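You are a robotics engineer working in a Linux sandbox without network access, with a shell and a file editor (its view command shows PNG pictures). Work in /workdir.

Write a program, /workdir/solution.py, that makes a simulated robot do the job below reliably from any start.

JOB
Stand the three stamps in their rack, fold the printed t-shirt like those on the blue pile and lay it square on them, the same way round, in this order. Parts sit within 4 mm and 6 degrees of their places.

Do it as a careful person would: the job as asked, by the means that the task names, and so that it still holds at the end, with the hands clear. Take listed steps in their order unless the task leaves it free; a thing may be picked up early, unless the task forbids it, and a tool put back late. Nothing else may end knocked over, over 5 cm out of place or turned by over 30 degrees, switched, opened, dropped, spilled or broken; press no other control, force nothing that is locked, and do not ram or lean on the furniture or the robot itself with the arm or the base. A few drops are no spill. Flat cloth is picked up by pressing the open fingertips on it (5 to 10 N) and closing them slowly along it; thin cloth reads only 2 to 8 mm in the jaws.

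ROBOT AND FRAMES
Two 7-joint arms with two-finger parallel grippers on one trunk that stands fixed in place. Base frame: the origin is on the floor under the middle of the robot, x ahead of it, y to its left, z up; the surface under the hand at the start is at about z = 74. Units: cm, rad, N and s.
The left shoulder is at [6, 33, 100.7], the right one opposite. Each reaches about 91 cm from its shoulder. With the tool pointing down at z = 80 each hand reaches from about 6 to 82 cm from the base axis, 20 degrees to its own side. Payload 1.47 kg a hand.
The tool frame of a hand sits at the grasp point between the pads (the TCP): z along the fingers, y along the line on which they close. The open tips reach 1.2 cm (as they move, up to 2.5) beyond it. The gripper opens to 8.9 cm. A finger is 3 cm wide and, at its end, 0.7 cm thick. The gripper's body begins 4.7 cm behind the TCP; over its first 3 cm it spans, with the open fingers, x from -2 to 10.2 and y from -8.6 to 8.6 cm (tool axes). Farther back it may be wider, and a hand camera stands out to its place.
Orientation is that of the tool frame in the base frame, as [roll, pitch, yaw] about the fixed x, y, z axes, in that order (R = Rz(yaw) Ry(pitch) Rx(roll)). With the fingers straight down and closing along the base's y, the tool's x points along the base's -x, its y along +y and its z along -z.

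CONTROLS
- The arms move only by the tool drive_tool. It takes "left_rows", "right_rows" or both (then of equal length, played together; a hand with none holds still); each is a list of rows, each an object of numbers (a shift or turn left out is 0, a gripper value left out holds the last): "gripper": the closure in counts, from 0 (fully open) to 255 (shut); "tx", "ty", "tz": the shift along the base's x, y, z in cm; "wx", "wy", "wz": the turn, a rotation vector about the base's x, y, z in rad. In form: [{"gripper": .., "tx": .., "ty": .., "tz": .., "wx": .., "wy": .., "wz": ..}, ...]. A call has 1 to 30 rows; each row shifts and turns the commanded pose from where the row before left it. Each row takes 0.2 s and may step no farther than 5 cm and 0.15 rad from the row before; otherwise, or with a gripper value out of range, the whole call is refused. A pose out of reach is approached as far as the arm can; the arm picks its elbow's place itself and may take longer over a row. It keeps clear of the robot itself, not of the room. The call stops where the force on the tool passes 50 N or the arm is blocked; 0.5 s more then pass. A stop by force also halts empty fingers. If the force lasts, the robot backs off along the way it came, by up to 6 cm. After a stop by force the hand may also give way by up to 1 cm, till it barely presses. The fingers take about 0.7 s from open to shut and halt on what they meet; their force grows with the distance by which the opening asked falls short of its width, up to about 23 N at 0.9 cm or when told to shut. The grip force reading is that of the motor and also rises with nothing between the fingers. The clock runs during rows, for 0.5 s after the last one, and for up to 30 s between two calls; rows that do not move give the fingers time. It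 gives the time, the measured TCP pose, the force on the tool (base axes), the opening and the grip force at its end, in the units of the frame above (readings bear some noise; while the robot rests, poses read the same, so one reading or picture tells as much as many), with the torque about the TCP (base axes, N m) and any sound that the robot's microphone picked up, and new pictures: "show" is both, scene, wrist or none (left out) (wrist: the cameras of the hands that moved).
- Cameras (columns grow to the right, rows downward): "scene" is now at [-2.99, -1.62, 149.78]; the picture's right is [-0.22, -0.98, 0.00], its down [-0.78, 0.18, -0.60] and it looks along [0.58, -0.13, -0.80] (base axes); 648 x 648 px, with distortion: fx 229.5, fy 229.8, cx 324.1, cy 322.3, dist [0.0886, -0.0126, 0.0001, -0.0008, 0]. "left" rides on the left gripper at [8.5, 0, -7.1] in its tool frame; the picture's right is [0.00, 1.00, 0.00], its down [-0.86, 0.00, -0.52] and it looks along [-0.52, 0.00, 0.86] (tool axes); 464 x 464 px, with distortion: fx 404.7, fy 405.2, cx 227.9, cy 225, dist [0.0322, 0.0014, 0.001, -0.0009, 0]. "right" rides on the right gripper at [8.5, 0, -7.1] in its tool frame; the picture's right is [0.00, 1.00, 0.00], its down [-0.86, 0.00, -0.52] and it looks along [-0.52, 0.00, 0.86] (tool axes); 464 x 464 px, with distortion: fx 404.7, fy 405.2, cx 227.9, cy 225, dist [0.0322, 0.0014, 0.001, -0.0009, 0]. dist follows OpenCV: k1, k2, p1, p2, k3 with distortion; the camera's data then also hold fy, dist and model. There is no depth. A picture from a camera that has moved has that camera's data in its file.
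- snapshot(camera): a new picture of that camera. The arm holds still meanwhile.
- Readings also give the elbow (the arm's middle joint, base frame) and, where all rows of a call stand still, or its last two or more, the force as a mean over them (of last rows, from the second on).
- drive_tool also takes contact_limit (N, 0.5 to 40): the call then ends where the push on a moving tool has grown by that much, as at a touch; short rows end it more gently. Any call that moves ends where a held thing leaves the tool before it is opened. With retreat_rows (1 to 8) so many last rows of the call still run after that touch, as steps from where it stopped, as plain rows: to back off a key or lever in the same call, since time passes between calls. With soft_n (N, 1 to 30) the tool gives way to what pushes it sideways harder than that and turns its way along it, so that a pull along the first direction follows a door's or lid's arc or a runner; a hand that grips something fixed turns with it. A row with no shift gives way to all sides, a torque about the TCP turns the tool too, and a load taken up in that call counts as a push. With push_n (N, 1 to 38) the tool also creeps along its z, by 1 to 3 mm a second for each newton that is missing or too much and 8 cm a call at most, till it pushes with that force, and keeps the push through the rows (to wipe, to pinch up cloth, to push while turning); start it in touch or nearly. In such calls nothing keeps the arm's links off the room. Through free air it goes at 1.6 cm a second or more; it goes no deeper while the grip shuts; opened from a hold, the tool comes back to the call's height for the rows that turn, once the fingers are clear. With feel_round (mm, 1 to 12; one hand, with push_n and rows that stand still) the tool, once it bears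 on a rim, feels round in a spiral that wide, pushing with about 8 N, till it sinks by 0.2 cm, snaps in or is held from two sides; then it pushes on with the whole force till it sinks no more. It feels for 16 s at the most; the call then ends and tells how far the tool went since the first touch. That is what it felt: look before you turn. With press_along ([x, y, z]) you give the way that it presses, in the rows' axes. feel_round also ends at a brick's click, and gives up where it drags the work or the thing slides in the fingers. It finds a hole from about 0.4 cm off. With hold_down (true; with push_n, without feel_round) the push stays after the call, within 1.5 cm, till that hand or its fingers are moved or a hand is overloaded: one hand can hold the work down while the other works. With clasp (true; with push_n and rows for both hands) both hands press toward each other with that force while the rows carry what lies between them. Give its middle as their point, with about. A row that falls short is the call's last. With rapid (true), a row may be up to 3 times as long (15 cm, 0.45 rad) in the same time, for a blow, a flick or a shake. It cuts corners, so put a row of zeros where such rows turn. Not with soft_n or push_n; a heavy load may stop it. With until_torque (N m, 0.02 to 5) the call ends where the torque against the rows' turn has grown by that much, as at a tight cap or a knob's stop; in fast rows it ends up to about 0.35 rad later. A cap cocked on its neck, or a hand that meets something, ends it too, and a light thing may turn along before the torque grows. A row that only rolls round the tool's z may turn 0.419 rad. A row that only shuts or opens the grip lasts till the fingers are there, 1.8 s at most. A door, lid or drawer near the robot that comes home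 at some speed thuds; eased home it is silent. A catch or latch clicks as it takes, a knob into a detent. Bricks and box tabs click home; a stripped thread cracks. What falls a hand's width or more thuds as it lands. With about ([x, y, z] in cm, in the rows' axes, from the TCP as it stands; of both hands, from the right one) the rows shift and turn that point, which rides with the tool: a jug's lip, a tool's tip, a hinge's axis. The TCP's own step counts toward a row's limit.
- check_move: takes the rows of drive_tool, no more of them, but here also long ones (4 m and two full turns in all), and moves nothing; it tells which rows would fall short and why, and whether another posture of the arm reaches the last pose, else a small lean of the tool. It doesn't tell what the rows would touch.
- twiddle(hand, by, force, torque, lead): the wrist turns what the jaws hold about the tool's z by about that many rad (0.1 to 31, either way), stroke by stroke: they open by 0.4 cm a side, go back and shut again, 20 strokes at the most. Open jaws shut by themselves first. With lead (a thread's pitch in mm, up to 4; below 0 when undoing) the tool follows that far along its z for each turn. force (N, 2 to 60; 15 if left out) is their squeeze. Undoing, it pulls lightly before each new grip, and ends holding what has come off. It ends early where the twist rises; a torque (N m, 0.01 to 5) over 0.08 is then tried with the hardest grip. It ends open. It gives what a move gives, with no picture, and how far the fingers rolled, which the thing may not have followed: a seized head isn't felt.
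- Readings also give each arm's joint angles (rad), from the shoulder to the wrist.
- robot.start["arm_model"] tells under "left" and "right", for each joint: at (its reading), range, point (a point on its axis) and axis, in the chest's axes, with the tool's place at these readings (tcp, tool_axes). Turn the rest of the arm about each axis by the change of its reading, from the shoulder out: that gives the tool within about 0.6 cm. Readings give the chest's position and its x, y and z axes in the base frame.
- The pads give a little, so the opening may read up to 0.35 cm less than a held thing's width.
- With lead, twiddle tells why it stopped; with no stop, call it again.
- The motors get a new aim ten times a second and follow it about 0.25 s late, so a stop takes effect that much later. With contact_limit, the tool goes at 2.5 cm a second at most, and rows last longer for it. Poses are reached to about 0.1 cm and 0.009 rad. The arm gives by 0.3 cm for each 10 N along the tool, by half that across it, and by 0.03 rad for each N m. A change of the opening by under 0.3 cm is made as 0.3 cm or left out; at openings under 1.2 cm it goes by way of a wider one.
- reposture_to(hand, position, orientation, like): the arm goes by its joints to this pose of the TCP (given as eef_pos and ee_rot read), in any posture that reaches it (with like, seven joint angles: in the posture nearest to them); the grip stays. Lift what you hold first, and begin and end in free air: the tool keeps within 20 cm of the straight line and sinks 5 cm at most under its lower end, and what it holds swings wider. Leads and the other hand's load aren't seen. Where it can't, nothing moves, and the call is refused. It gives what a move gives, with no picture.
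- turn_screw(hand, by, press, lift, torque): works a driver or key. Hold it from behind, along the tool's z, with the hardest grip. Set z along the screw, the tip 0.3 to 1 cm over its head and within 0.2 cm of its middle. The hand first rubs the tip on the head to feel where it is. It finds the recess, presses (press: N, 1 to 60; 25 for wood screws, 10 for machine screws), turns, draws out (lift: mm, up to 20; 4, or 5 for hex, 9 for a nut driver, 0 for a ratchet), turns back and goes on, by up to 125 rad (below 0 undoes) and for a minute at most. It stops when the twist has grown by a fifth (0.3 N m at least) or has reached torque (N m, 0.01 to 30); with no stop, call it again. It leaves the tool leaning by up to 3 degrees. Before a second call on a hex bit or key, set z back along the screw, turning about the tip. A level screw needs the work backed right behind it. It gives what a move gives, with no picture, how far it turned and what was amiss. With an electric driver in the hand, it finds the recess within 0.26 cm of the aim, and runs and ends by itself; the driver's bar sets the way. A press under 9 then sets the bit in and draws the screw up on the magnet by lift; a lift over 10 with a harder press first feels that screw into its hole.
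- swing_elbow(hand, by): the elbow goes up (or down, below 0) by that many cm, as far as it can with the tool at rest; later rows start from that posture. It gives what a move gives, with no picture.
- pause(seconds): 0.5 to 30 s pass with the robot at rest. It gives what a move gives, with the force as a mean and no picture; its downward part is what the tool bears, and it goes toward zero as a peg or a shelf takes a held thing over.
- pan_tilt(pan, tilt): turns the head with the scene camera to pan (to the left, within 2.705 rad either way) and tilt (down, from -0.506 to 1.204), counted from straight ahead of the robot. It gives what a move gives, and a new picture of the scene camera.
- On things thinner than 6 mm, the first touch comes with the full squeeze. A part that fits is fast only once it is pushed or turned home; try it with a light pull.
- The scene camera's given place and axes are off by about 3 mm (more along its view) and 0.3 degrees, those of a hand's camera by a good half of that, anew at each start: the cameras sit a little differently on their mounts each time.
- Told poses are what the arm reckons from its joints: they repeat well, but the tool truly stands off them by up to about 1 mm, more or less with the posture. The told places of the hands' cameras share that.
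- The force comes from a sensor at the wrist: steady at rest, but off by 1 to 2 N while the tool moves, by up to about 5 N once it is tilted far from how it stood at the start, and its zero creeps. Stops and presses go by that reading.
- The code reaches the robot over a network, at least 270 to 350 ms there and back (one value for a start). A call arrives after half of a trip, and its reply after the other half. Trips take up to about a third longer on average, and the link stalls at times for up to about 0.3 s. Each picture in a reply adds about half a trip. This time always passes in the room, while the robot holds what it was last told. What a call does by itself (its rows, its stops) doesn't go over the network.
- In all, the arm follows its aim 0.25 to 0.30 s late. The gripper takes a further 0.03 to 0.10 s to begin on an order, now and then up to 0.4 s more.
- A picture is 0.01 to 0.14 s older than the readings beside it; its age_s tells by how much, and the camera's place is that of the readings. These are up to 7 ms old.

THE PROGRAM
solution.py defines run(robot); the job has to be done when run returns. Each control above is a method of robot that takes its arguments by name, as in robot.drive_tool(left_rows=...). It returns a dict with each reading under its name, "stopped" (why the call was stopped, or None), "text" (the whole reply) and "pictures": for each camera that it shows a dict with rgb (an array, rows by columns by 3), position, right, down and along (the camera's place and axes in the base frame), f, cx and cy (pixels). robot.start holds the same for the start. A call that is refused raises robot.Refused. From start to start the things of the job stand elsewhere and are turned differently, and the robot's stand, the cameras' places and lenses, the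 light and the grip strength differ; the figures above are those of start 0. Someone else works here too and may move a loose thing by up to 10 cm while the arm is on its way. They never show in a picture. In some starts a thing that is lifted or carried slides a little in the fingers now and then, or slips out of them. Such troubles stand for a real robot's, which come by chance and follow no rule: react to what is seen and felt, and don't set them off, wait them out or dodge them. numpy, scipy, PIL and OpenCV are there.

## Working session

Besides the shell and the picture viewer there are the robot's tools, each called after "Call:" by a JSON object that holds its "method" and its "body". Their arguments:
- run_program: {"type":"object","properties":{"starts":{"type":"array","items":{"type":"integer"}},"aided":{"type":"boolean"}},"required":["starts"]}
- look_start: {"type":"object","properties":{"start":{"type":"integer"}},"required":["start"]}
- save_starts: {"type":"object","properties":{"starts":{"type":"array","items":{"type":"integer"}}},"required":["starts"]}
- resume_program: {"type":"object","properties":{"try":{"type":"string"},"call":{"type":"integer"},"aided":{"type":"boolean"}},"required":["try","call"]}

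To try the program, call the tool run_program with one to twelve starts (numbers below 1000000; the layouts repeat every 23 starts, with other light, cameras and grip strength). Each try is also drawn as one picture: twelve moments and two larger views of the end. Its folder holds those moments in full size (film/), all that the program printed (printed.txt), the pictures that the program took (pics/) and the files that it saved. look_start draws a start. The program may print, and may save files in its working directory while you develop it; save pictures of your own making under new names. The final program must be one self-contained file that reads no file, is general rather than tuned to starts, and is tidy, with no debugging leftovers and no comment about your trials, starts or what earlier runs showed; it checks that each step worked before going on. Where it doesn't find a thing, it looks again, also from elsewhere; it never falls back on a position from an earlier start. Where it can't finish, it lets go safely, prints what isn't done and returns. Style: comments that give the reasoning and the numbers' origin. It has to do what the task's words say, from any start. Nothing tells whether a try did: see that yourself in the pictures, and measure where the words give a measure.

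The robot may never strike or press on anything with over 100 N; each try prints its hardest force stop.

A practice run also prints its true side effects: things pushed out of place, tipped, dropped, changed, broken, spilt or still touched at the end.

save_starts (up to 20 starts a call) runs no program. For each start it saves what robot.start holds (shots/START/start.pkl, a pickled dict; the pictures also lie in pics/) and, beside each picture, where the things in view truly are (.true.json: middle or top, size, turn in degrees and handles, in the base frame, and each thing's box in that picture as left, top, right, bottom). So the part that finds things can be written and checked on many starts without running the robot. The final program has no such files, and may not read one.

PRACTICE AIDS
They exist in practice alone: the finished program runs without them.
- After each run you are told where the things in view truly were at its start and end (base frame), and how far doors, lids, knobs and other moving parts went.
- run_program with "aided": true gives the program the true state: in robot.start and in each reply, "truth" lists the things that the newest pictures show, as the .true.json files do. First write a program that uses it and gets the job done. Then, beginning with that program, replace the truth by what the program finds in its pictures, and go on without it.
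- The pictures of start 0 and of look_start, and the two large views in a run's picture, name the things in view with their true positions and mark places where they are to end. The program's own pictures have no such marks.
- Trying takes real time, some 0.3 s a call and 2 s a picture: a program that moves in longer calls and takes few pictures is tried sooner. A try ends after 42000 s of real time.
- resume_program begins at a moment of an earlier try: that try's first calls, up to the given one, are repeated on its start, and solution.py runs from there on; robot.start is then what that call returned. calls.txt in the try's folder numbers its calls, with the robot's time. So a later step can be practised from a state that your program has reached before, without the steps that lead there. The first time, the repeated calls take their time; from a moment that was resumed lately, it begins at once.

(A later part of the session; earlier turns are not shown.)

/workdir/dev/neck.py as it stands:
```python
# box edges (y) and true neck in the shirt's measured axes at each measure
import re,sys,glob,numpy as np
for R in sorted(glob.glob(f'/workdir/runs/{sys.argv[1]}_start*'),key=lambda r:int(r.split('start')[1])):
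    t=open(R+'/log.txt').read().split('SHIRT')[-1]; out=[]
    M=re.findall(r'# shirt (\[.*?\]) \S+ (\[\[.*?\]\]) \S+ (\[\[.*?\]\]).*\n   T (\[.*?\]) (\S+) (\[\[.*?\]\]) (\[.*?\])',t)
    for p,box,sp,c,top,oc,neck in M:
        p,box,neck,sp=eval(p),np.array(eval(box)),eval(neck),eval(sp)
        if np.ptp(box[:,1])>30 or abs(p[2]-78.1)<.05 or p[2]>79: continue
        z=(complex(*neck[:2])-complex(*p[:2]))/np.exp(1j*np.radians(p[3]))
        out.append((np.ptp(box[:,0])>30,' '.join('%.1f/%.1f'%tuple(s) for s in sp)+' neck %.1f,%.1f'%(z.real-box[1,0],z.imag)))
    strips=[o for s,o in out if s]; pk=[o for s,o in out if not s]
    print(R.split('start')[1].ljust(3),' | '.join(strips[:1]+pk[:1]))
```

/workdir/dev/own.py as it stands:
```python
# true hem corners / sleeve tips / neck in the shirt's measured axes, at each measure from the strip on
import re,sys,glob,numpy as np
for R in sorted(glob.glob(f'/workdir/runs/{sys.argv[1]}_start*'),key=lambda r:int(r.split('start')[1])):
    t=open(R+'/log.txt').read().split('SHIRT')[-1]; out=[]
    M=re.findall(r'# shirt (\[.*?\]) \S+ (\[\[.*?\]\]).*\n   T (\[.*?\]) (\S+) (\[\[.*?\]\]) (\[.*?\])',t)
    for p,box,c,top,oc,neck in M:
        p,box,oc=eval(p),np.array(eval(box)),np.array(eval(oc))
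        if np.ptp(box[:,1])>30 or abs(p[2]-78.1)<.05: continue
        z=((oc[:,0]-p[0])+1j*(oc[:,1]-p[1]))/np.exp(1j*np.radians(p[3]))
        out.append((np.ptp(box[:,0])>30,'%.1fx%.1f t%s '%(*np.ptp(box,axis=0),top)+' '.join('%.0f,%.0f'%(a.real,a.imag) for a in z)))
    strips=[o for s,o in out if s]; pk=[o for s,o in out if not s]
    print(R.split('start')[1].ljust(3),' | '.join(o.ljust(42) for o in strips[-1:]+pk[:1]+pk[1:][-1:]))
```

Call:
{"method": "run_program", "body": {"starts": [11,12,19,3,20,22,0,2,13,7,17,14], "aided": true}}

```text
start 11: the program ran to its end; ended at 437 s after 162 calls; force stops 0; side effects: none; picture: runs/016_start11/film.png
truly, at the start (base frame, cm): stamp rack middle [74.0, 19.0, 75.0], turned 53.0 degrees; carved stamp middle [49.0, -3.5, 76.3], turned -133.0 degrees; carved stamp middle [57.9, 0.8, 76.3], turned 102.0 degrees; carved stamp middle [68.4, -9.0, 76.3], turned 162.0 degrees; printed t-shirt middle [70.1, -30.0, 74.2], its own corners (two of the hem, then the upper outer ends) [[47.0, -13.3, 74.2], [47.0, -46.6, 74.2], [81.6, -55.2, 74.3], [81.6, -4.8, 74.3]], the middle of its top edge [90.4, -30.0, 74.2], 100% lying open
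truly, at the end (base frame, cm): stamp rack middle [73.6, 18.9, 75.0], turned 53.0 degrees; carved stamp middle [78.6, 15.1, 77.3], turned -126.0 degrees; carved stamp middle [73.6, 18.9, 77.3], turned 52.0 degrees; carved stamp middle [68.7, 22.5, 77.3], turned -127.0 degrees; printed t-shirt middle [68.6, -68.9, 79.3], its own corners (two of the hem, then the upper outer ends) [[77.5, -65.1, 79.0], [77.0, -74.3, 79.0], [73.4, -64.8, 79.1], [73.8, -73.6, 79.5]], the middle of its top edge [80.7, -69.8, 78.3], 30% lying open; folded blue t-shirt middle [70.0, -69.1, 77.1], turned -95.0 degrees; folded blue t-shirt middle [71.0, -70.4, 75.0], turned -98.0 degrees

start 12: the program ran to its end; ended at 471 s after 172 calls; force stops 0; side effects: none; picture: runs/016_start12/film.png
truly, at the start (base frame, cm): stamp rack middle [60.7, 19.5, 75.0], turned -86.0 degrees; carved stamp middle [54.4, -5.2, 76.3], turned 171.0 degrees; carved stamp middle [57.5, 3.8, 76.3], turned -52.0 degrees; carved stamp middle [65.1, 4.8, 76.3], turned 38.0 degrees; printed t-shirt middle [70.1, -30.0, 74.2], its own corners (two of the hem, then the upper outer ends) [[47.0, -13.3, 74.2], [47.0, -46.6, 74.2], [81.6, -55.2, 74.3], [81.6, -4.8, 74.3]], the middle of its top edge [90.4, -30.0, 74.2], 100% lying open
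truly, at the end (base frame, cm): stamp rack middle [60.2, 19.8, 75.0], turned -87.0 degrees; carved stamp middle [54.1, 19.5, 77.3], turned -86.0 degrees; carved stamp middle [66.5, 20.1, 77.3], turned -87.0 degrees; carved stamp middle [60.3, 19.8, 77.3], turned 93.0 degrees; printed t-shirt middle [67.5, -69.0, 79.4], its own corners (two of the hem, then the upper outer ends) [[76.5, -65.0, 79.2], [76.5, -71.9, 79.2], [73.4, -71.5, 79.0], [73.8, -72.3, 80.6]], the middle of its top edge [78.8, -70.5, 78.9], 27% lying open; folded blue t-shirt middle [68.0, -69.5, 77.1], turned -92.0 degrees; folded blue t-shirt middle [69.1, -70.5, 75.0], turned -95.0 degrees

start 19: the program ran to its end; ended at 471 s after 170 calls; force stops 0; side effects: none; picture: runs/016_start19/film.png
truly, at the start (base frame, cm): stamp rack middle [60.5, 28.7, 75.0], turned 131.0 degrees; carved stamp middle [49.3, 2.3, 76.3], turned 140.0 degrees; carved stamp middle [71.6, 10.0, 76.3], turned -158.0 degrees; carved stamp middle [67.9, -2.6, 76.3], turned 103.0 degrees; printed t-shirt middle [70.1, -25.0, 74.2], its own corners (two of the hem, then the upper outer ends) [[47.0, -8.3, 74.2], [47.0, -41.6, 74.2], [81.6, -50.2, 74.3], [81.6, 0.2, 74.3]], the middle of its top edge [90.4, -25.0, 74.2], 100% lying open
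truly, at the end (base frame, cm): stamp rack middle [60.1, 28.6, 75.0], turned 131.0 degrees; carved stamp middle [60.1, 28.7, 77.3], turned 130.0 degrees; carved stamp middle [55.5, 24.6, 77.3], turned 131.0 degrees; carved stamp middle [64.8, 32.7, 77.3], turned 130.0 degrees; printed t-shirt middle [67.1, -65.7, 79.3], its own corners (two of the hem, then the upper outer ends) [[76.9, -64.2, 79.2], [73.3, -73.8, 79.2], [72.3, -70.0, 78.9], [73.6, -68.8, 78.7]], the middle of its top edge [78.4, -68.7, 78.3], 32% lying open; folded blue t-shirt middle [67.8, -65.5, 77.1], turned -102.0 degrees; folded blue t-shirt middle [68.6, -66.8, 75.0], turned -104.0 degrees

start 3: the program ran to its end; ended at 544 s after 207 calls; force stops 0; side effects: none; picture: runs/016_start3/film.png
truly, at the start (base frame, cm): stamp rack middle [66.5, 21.9, 75.0], turned -172.0 degrees; carved stamp middle [53.7, 10.3, 76.3], turned 59.0 degrees; carved stamp middle [51.5, 27.2, 76.3], turned 165.0 degrees; carved stamp middle [43.0, 14.1, 76.3], turned -87.0 degrees; printed t-shirt middle [65.1, -15.0, 74.2], its own corners (two of the hem, then the upper outer ends) [[42.0, 1.7, 74.2], [42.0, -31.6, 74.2], [76.6, -40.2, 74.3], [76.6, 10.2, 74.3]], the middle of its top edge [85.4, -15.0, 74.2], 100% lying open
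truly, at the end (base frame, cm): stamp rack middle [66.3, 22.2, 75.0], turned -173.0 degrees; carved stamp middle [66.4, 22.2, 77.3], turned 8.0 degrees; carved stamp middle [65.6, 28.3, 77.3], turned -173.0 degrees; carved stamp middle [67.2, 16.1, 77.3], turned 8.0 degrees; printed t-shirt middle [62.0, -54.4, 79.4], its own corners (two of the hem, then the upper outer ends) [[72.2, -50.7, 78.5], [70.5, -57.6, 79.1], [68.3, -54.7, 78.6], [66.3, -57.8, 79.4]], the middle of its top edge [73.6, -55.6, 78.3], 28% lying open; folded blue t-shirt middle [63.3, -53.8, 77.1], turned -92.0 degrees; folded blue t-shirt middle [64.4, -54.9, 75.0], turned -95.0 degrees

start 20: the program ran to its end; ended at 435 s after 152 calls; force stops 0; side effects: none; picture: runs/016_start20/film.png
truly, at the start (base frame, cm): stamp rack middle [65.5, 32.0, 75.0], turned 27.0 degrees; carved stamp middle [38.5, 33.8, 76.3], turned 22.0 degrees; carved stamp middle [53.2, 17.2, 76.3], turned -131.0 degrees; carved stamp middle [42.7, 10.9, 76.3], turned -99.0 degrees; printed t-shirt middle [60.1, -10.0, 74.2], its own corners (two of the hem, then the upper outer ends) [[37.0, 6.7, 74.2], [37.0, -26.6, 74.2], [71.6, -35.2, 74.3], [71.6, 15.2, 74.3]], the middle of its top edge [80.4, -10.0, 74.2], 100% lying open
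truly, at the end (base frame, cm): stamp rack middle [65.0, 32.2, 75.0], turned 27.0 degrees; carved stamp middle [62.2, 37.6, 77.3], turned 27.0 degrees; carved stamp middle [65.0, 32.1, 77.3], turned -153.0 degrees; carved stamp middle [67.9, 26.7, 77.3], turned -152.0 degrees; printed t-shirt middle [61.6, -48.6, 79.3], its own corners (two of the hem, then the upper outer ends) [[71.4, -46.7, 79.1], [68.9, -57.3, 78.9], [66.5, -51.2, 78.6], [65.5, -53.3, 80.4]], the middle of its top edge [72.6, -52.9, 78.3], 29% lying open; folded blue t-shirt middle [62.3, -48.4, 77.1], turned -104.0 degrees; folded blue t-shirt middle [63.0, -49.6, 75.0], turned -106.0 degrees

start 22: the program ran to its end; ended at 419 s after 152 calls; force stops 0; side effects: none; picture: runs/016_start22/film.png
truly, at the start (base frame, cm): stamp rack middle [62.8, 26.8, 75.0], turned -74.0 degrees; carved stamp middle [60.0, 6.9, 76.3], turned 127.0 degrees; carved stamp middle [51.1, 5.1, 76.3], turned -57.0 degrees; carved stamp middle [41.7, 3.8, 76.3], turned 88.0 degrees; printed t-shirt middle [60.1, -20.0, 74.2], its own corners (two of the hem, then the upper outer ends) [[37.0, -3.3, 74.2], [37.0, -36.6, 74.2], [71.6, -45.2, 74.3], [71.6, 5.2, 74.3]], the middle of its top edge [80.4, -20.0, 74.2], 100% lying open
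truly, at the end (base frame, cm): stamp rack middle [62.4, 27.0, 75.0], turned -74.0 degrees; carved stamp middle [68.4, 28.6, 77.3], turned 105.0 degrees; carved stamp middle [62.5, 27.0, 77.3], turned -74.0 degrees; carved stamp middle [56.5, 25.3, 77.3], turned 106.0 degrees; printed t-shirt middle [60.1, -59.7, 79.3], its own corners (two of the hem, then the upper outer ends) [[69.7, -57.8, 78.9], [68.5, -63.7, 79.2], [65.3, -62.7, 79.0], [64.8, -64.4, 80.3]], the middle of its top edge [72.0, -61.6, 79.9], 28% lying open; folded blue t-shirt middle [61.1, -58.6, 77.1], turned -89.0 degrees; folded blue t-shirt middle [62.2, -59.3, 75.0], turned -91.0 degrees

start 0: the program ran to its end; ended at 446 s after 171 calls; force stops 0; side effects: none; picture: runs/016_start0/film.png
truly, at the start (base frame, cm): stamp rack middle [57.5, 13.5, 75.0], turned 180.0 degrees; carved stamp middle [41.9, 6.9, 76.3], turned 143.0 degrees; carved stamp middle [48.8, 26.9, 76.3], turned -168.0 degrees; carved stamp middle [47.8, 16.4, 76.3], turned 112.0 degrees; printed t-shirt middle [60.1, -20.0, 74.2], its own corners (two of the hem, then the upper outer ends) [[37.0, -3.3, 74.2], [37.0, -36.6, 74.2], [71.6, -45.2, 74.3], [71.6, 5.2, 74.3]], the middle of its top edge [80.4, -20.0, 74.2], 100% lying open
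truly, at the end (base frame, cm): stamp rack middle [56.9, 14.0, 75.0], turned -179.0 degrees; carved stamp middle [57.1, 7.8, 77.3], turned -178.0 degrees; carved stamp middle [56.8, 20.2, 77.3], turned -179.0 degrees; carved stamp middle [56.9, 14.0, 77.3], turned -179.0 degrees; printed t-shirt middle [53.6, -59.3, 79.2], its own corners (two of the hem, then the upper outer ends) [[63.7, -55.6, 78.9], [61.3, -65.2, 79.2], [59.5, -60.8, 78.7], [58.0, -63.1, 79.4]], the middle of its top edge [65.4, -59.4, 78.3], 30% lying open; folded blue t-shirt middle [54.7, -59.0, 77.1], turned -92.0 degrees; folded blue t-shirt middle [55.7, -60.0, 75.0], turned -94.0 degrees

start 2: the program ran to its end; ended at 481 s after 181 calls; force stops 0; side effects: none; picture: runs/016_start2/film.png
truly, at the start (base frame, cm): stamp rack middle [73.5, 23.8, 75.0], turned -161.0 degrees; carved stamp middle [58.0, 36.3, 76.3], turned -142.0 degrees; carved stamp middle [43.6, 17.3, 76.3], turned -40.0 degrees; carved stamp middle [63.2, 20.9, 76.3], turned 4.0 degrees; printed t-shirt middle [65.1, -15.0, 74.2], its own corners (two of the hem, then the upper outer ends) [[42.0, 1.7, 74.2], [42.0, -31.6, 74.2], [76.6, -40.2, 74.3], [76.6, 10.2, 74.3]], the middle of its top edge [85.4, -15.0, 74.2], 100% lying open; folded blue t-shirt middle [56.2, -48.6, 77.1], turned -95.0 degrees
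truly, at the end (base frame, cm): stamp rack middle [72.8, 24.0, 75.0], turned -160.0 degrees; carved stamp middle [70.8, 29.8, 77.3], turned -161.0 degrees; carved stamp middle [75.1, 18.2, 77.3], turned 21.0 degrees; carved stamp middle [72.9, 24.0, 77.3], turned 20.0 degrees; printed t-shirt middle [55.7, -48.2, 79.3], its own corners (two of the hem, then the upper outer ends) [[64.4, -44.3, 79.1], [63.6, -53.9, 79.2], [62.3, -50.2, 78.7], [60.6, -52.4, 79.4]], the middle of its top edge [68.1, -48.1, 78.2], 30% lying open; folded blue t-shirt middle [56.2, -48.6, 77.1], turned -95.0 degrees; folded blue t-shirt middle [57.2, -49.9, 75.0], turned -98.0 degrees

start 13: the program ran to its end; ended at 406 s after 152 calls; force stops 0; side effects: none; picture: runs/016_start13/film.png
truly, at the start (base frame, cm): stamp rack middle [67.7, 10.6, 75.0], turned -88.0 degrees; carved stamp middle [59.9, 20.1, 76.3], turned -46.0 degrees; carved stamp middle [45.5, -6.5, 76.3], turned 19.0 degrees; carved stamp middle [58.3, -0.7, 76.3], turned -76.0 degrees; printed t-shirt middle [60.1, -30.0, 74.2], its own corners (two of the hem, then the upper outer ends) [[37.0, -13.3, 74.2], [37.0, -46.6, 74.2], [71.6, -55.2, 74.3], [71.6, -4.8, 74.3]], the middle of its top edge [80.4, -30.0, 74.2], 100% lying open
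truly, at the end (base frame, cm): stamp rack middle [67.1, 10.7, 75.0], turned -89.0 degrees; carved stamp middle [73.4, 10.8, 77.3], turned -89.0 degrees; carved stamp middle [61.0, 10.5, 77.3], turned 91.0 degrees; carved stamp middle [67.2, 10.7, 77.3], turned -89.0 degrees; printed t-shirt middle [50.9, -71.6, 79.3], its own corners (two of the hem, then the upper outer ends) [[56.2, -63.9, 78.9], [59.1, -72.0, 79.2], [56.3, -68.3, 78.7], [57.2, -73.2, 79.6]], the middle of its top edge [62.0, -65.3, 78.3], 31% lying open; folded blue t-shirt middle [52.3, -71.2, 77.1], turned -63.0 degrees; folded blue t-shirt middle [53.6, -71.8, 75.0], turned -65.0 degrees

start 7: the program ran to its end; ended at 408 s after 152 calls; force stops 0; side effects: none; picture: runs/016_start7/film.png
truly, at the start (base frame, cm): stamp rack middle [54.9, 11.7, 75.0], turned -85.0 degrees; carved stamp middle [38.0, 11.6, 76.3], turned -103.0 degrees; carved stamp middle [40.2, -4.3, 76.3], turned 2.0 degrees; carved stamp middle [51.1, -10.3, 76.3], turned -4.0 degrees; printed t-shirt middle [60.1, -30.0, 74.2], its own corners (two of the hem, then the upper outer ends) [[37.0, -13.3, 74.2], [37.0, -46.6, 74.2], [71.6, -55.2, 74.3], [71.6, -4.8, 74.3]], the middle of its top edge [80.4, -30.0, 74.2], 100% lying open
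truly, at the end (base frame, cm): stamp rack middle [54.5, 12.0, 75.0], turned -85.0 degrees; carved stamp middle [60.8, 12.4, 77.3], turned -86.0 degrees; carved stamp middle [48.4, 11.4, 77.3], turned 95.0 degrees; carved stamp middle [54.6, 11.9, 77.3], turned 95.0 degrees; printed t-shirt middle [53.4, -66.9, 79.3], its own corners (two of the hem, then the upper outer ends) [[63.3, -64.4, 79.1], [60.3, -73.1, 79.1], [60.5, -66.9, 78.7], [57.2, -72.2, 79.6]], the middle of its top edge [65.1, -69.2, 78.3], 31% lying open; folded blue t-shirt middle [54.0, -66.6, 77.1], turned -101.0 degrees; folded blue t-shirt middle [54.8, -67.9, 75.0], turned -104.0 degrees

start 17: the program ran to its end; ended at 517 s after 199 calls; force stops 0; side effects: none; picture: runs/016_start17/film.png
truly, at the start (base frame, cm): stamp rack middle [64.4, 28.6, 75.0], turned -5.0 degrees; carved stamp middle [55.9, 32.5, 76.3], turned -2.0 degrees; carved stamp middle [42.4, 20.5, 76.3], turned 58.0 degrees; carved stamp middle [54.0, 17.4, 76.3], turned 122.0 degrees; printed t-shirt middle [65.1, -10.0, 74.2], its own corners (two of the hem, then the upper outer ends) [[42.0, 6.7, 74.2], [42.0, -26.6, 74.2], [76.6, -35.2, 74.3], [76.6, 15.2, 74.3]], the middle of its top edge [85.4, -10.0, 74.2], 100% lying open
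truly, at the end (base frame, cm): stamp rack middle [64.4, 28.4, 75.0], turned -5.0 degrees; carved stamp middle [63.9, 22.3, 77.3], turned -5.0 degrees; carved stamp middle [64.5, 28.5, 77.3], turned -5.0 degrees; carved stamp middle [65.0, 34.6, 77.3], turned 175.0 degrees; printed t-shirt middle [54.5, -48.2, 79.4], its own corners (two of the hem, then the upper outer ends) [[62.2, -41.8, 79.0], [63.0, -51.2, 79.2], [60.8, -50.4, 78.9], [60.5, -51.1, 79.7]], the middle of its top edge [66.3, -45.3, 78.3], 29% lying open; folded blue t-shirt middle [56.6, -46.6, 77.1], turned -79.0 degrees; folded blue t-shirt middle [58.0, -46.5, 75.0], turned -82.0 degrees

start 14: the program ran to its end; ended at 518 s after 192 calls; force stops 0; side effects: none; picture: runs/016_start14/film.png
truly, at the start (base frame, cm): stamp rack middle [62.9, 20.0, 75.0], turned 112.0 degrees; carved stamp middle [47.5, 8.0, 76.3], turned -3.0 degrees; carved stamp middle [64.9, -4.1, 76.3], turned 113.0 degrees; carved stamp middle [54.3, -3.6, 76.3], turned 10.0 degrees; printed t-shirt middle [70.1, -30.0, 74.2], its own corners (two of the hem, then the upper outer ends) [[47.0, -13.3, 74.2], [47.0, -46.6, 74.2], [81.6, -55.2, 74.3], [81.6, -4.8, 74.3]], the middle of its top edge [90.4, -30.0, 74.2], 100% lying open
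truly, at the end (base frame, cm): stamp rack middle [62.2, 20.1, 75.0], turned 112.0 degrees; carved stamp middle [56.5, 17.8, 77.3], turned -67.0 degrees; carved stamp middle [68.0, 22.4, 77.3], turned 112.0 degrees; carved stamp middle [62.2, 20.0, 77.3], turned 112.0 degrees; printed t-shirt middle [58.6, -67.6, 79.3], its own corners (two of the hem, then the upper outer ends) [[66.2, -63.3, 79.1], [68.0, -70.5, 79.1], [64.8, -67.9, 78.7], [65.1, -71.7, 80.0]], the middle of its top edge [70.1, -67.1, 78.8], 28% lying open; folded blue t-shirt middle [59.6, -67.7, 77.1], turned -85.0 degrees; folded blue t-shirt middle [60.9, -68.1, 75.0], turned -87.0 degrees
```

```bash
cd /workdir/dev; ls ../runs/016_start11 | tr '\n' ' '; python st.py 016 all 2 6; grep -h "strange" ../runs/016_*/log.txt | awk '{print $3}' | sort -n | tail -8 | tr '\n' ' '; for s in 0 2 3 7 11 12 13 14 17 19 20 22; do echo -n "$s: "; grep -h "# turn\|# lean slide\|# lean sidew\|Looking\|Trace\|REFUSED" ../runs/016_start$s/log.txt | cut -c1-60 | tr '\n' ' '; echo; done
```

```text
calls.txt film film.png log.pkl log.txt pics printed.txt solution.py 316.0 344.75 350.5 356.5 362.0 368.25 374.0 393.75 0:    # turn 45.0    # lean slide 12.0    # lean sideways 0.0 
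2:    # turn 0.0    # lean slide 20.0    # lean sideways 0.0 
3:    # turn 50.0    # lean slide 26.0    # lean sideways 15.0 
7:    # turn 10.0    # lean slide 26.0    # lean sideways 0.0 
11:    # turn 70.0    # lean slide 24.0    # lean sideways 42.0 
12: REFUSED reposture_to it found no way there; nothing moved {'    # turn 60.0    # lean slide 30.0    # lean sideways 30.0 
13:    # turn 10.0    # lean slide 6.0    # lean sideways 0.0 
14:    # turn 20.0    # lean slide 30.0    # lean sideways 18.0 
17:    # turn 60.0    # lean slide 0.0    # lean sideways 0.0 
19:    # turn 70.0    # lean slide 30.0    # lean sideways 30.0 
20:    # turn 50.0    # lean slide 40.0    # lean sideways 18.0 
22:    # turn 30.0    # lean slide 28.0    # lean sideways 18.0 
```

View /workdir/dev/a.png

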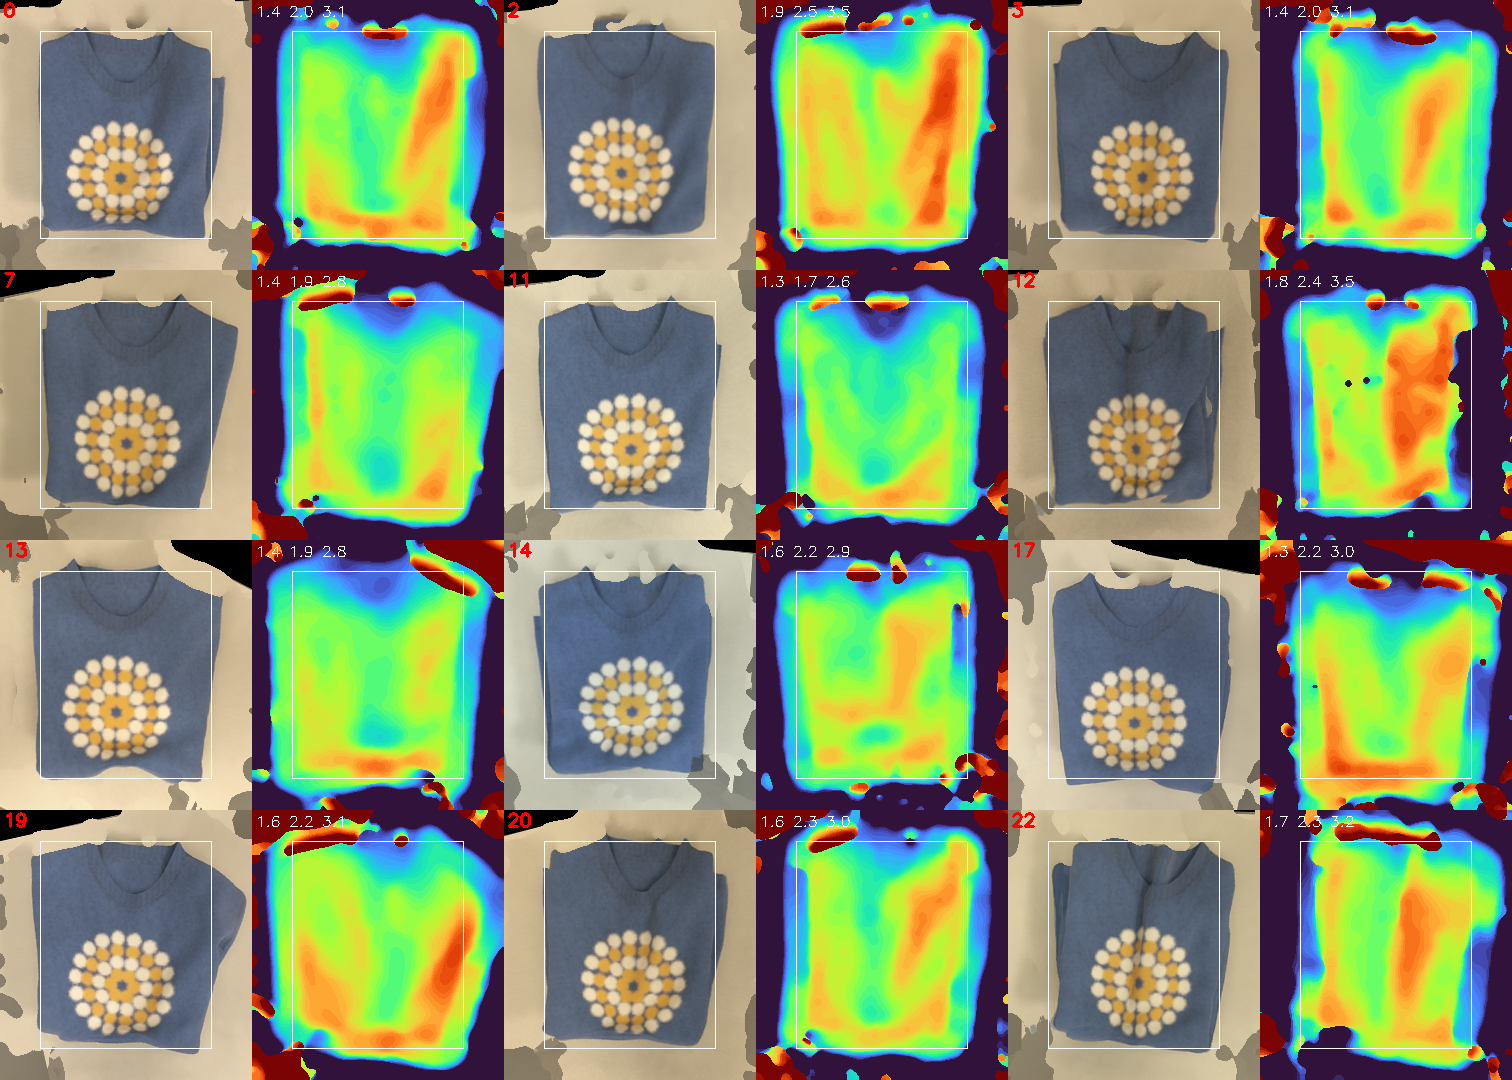

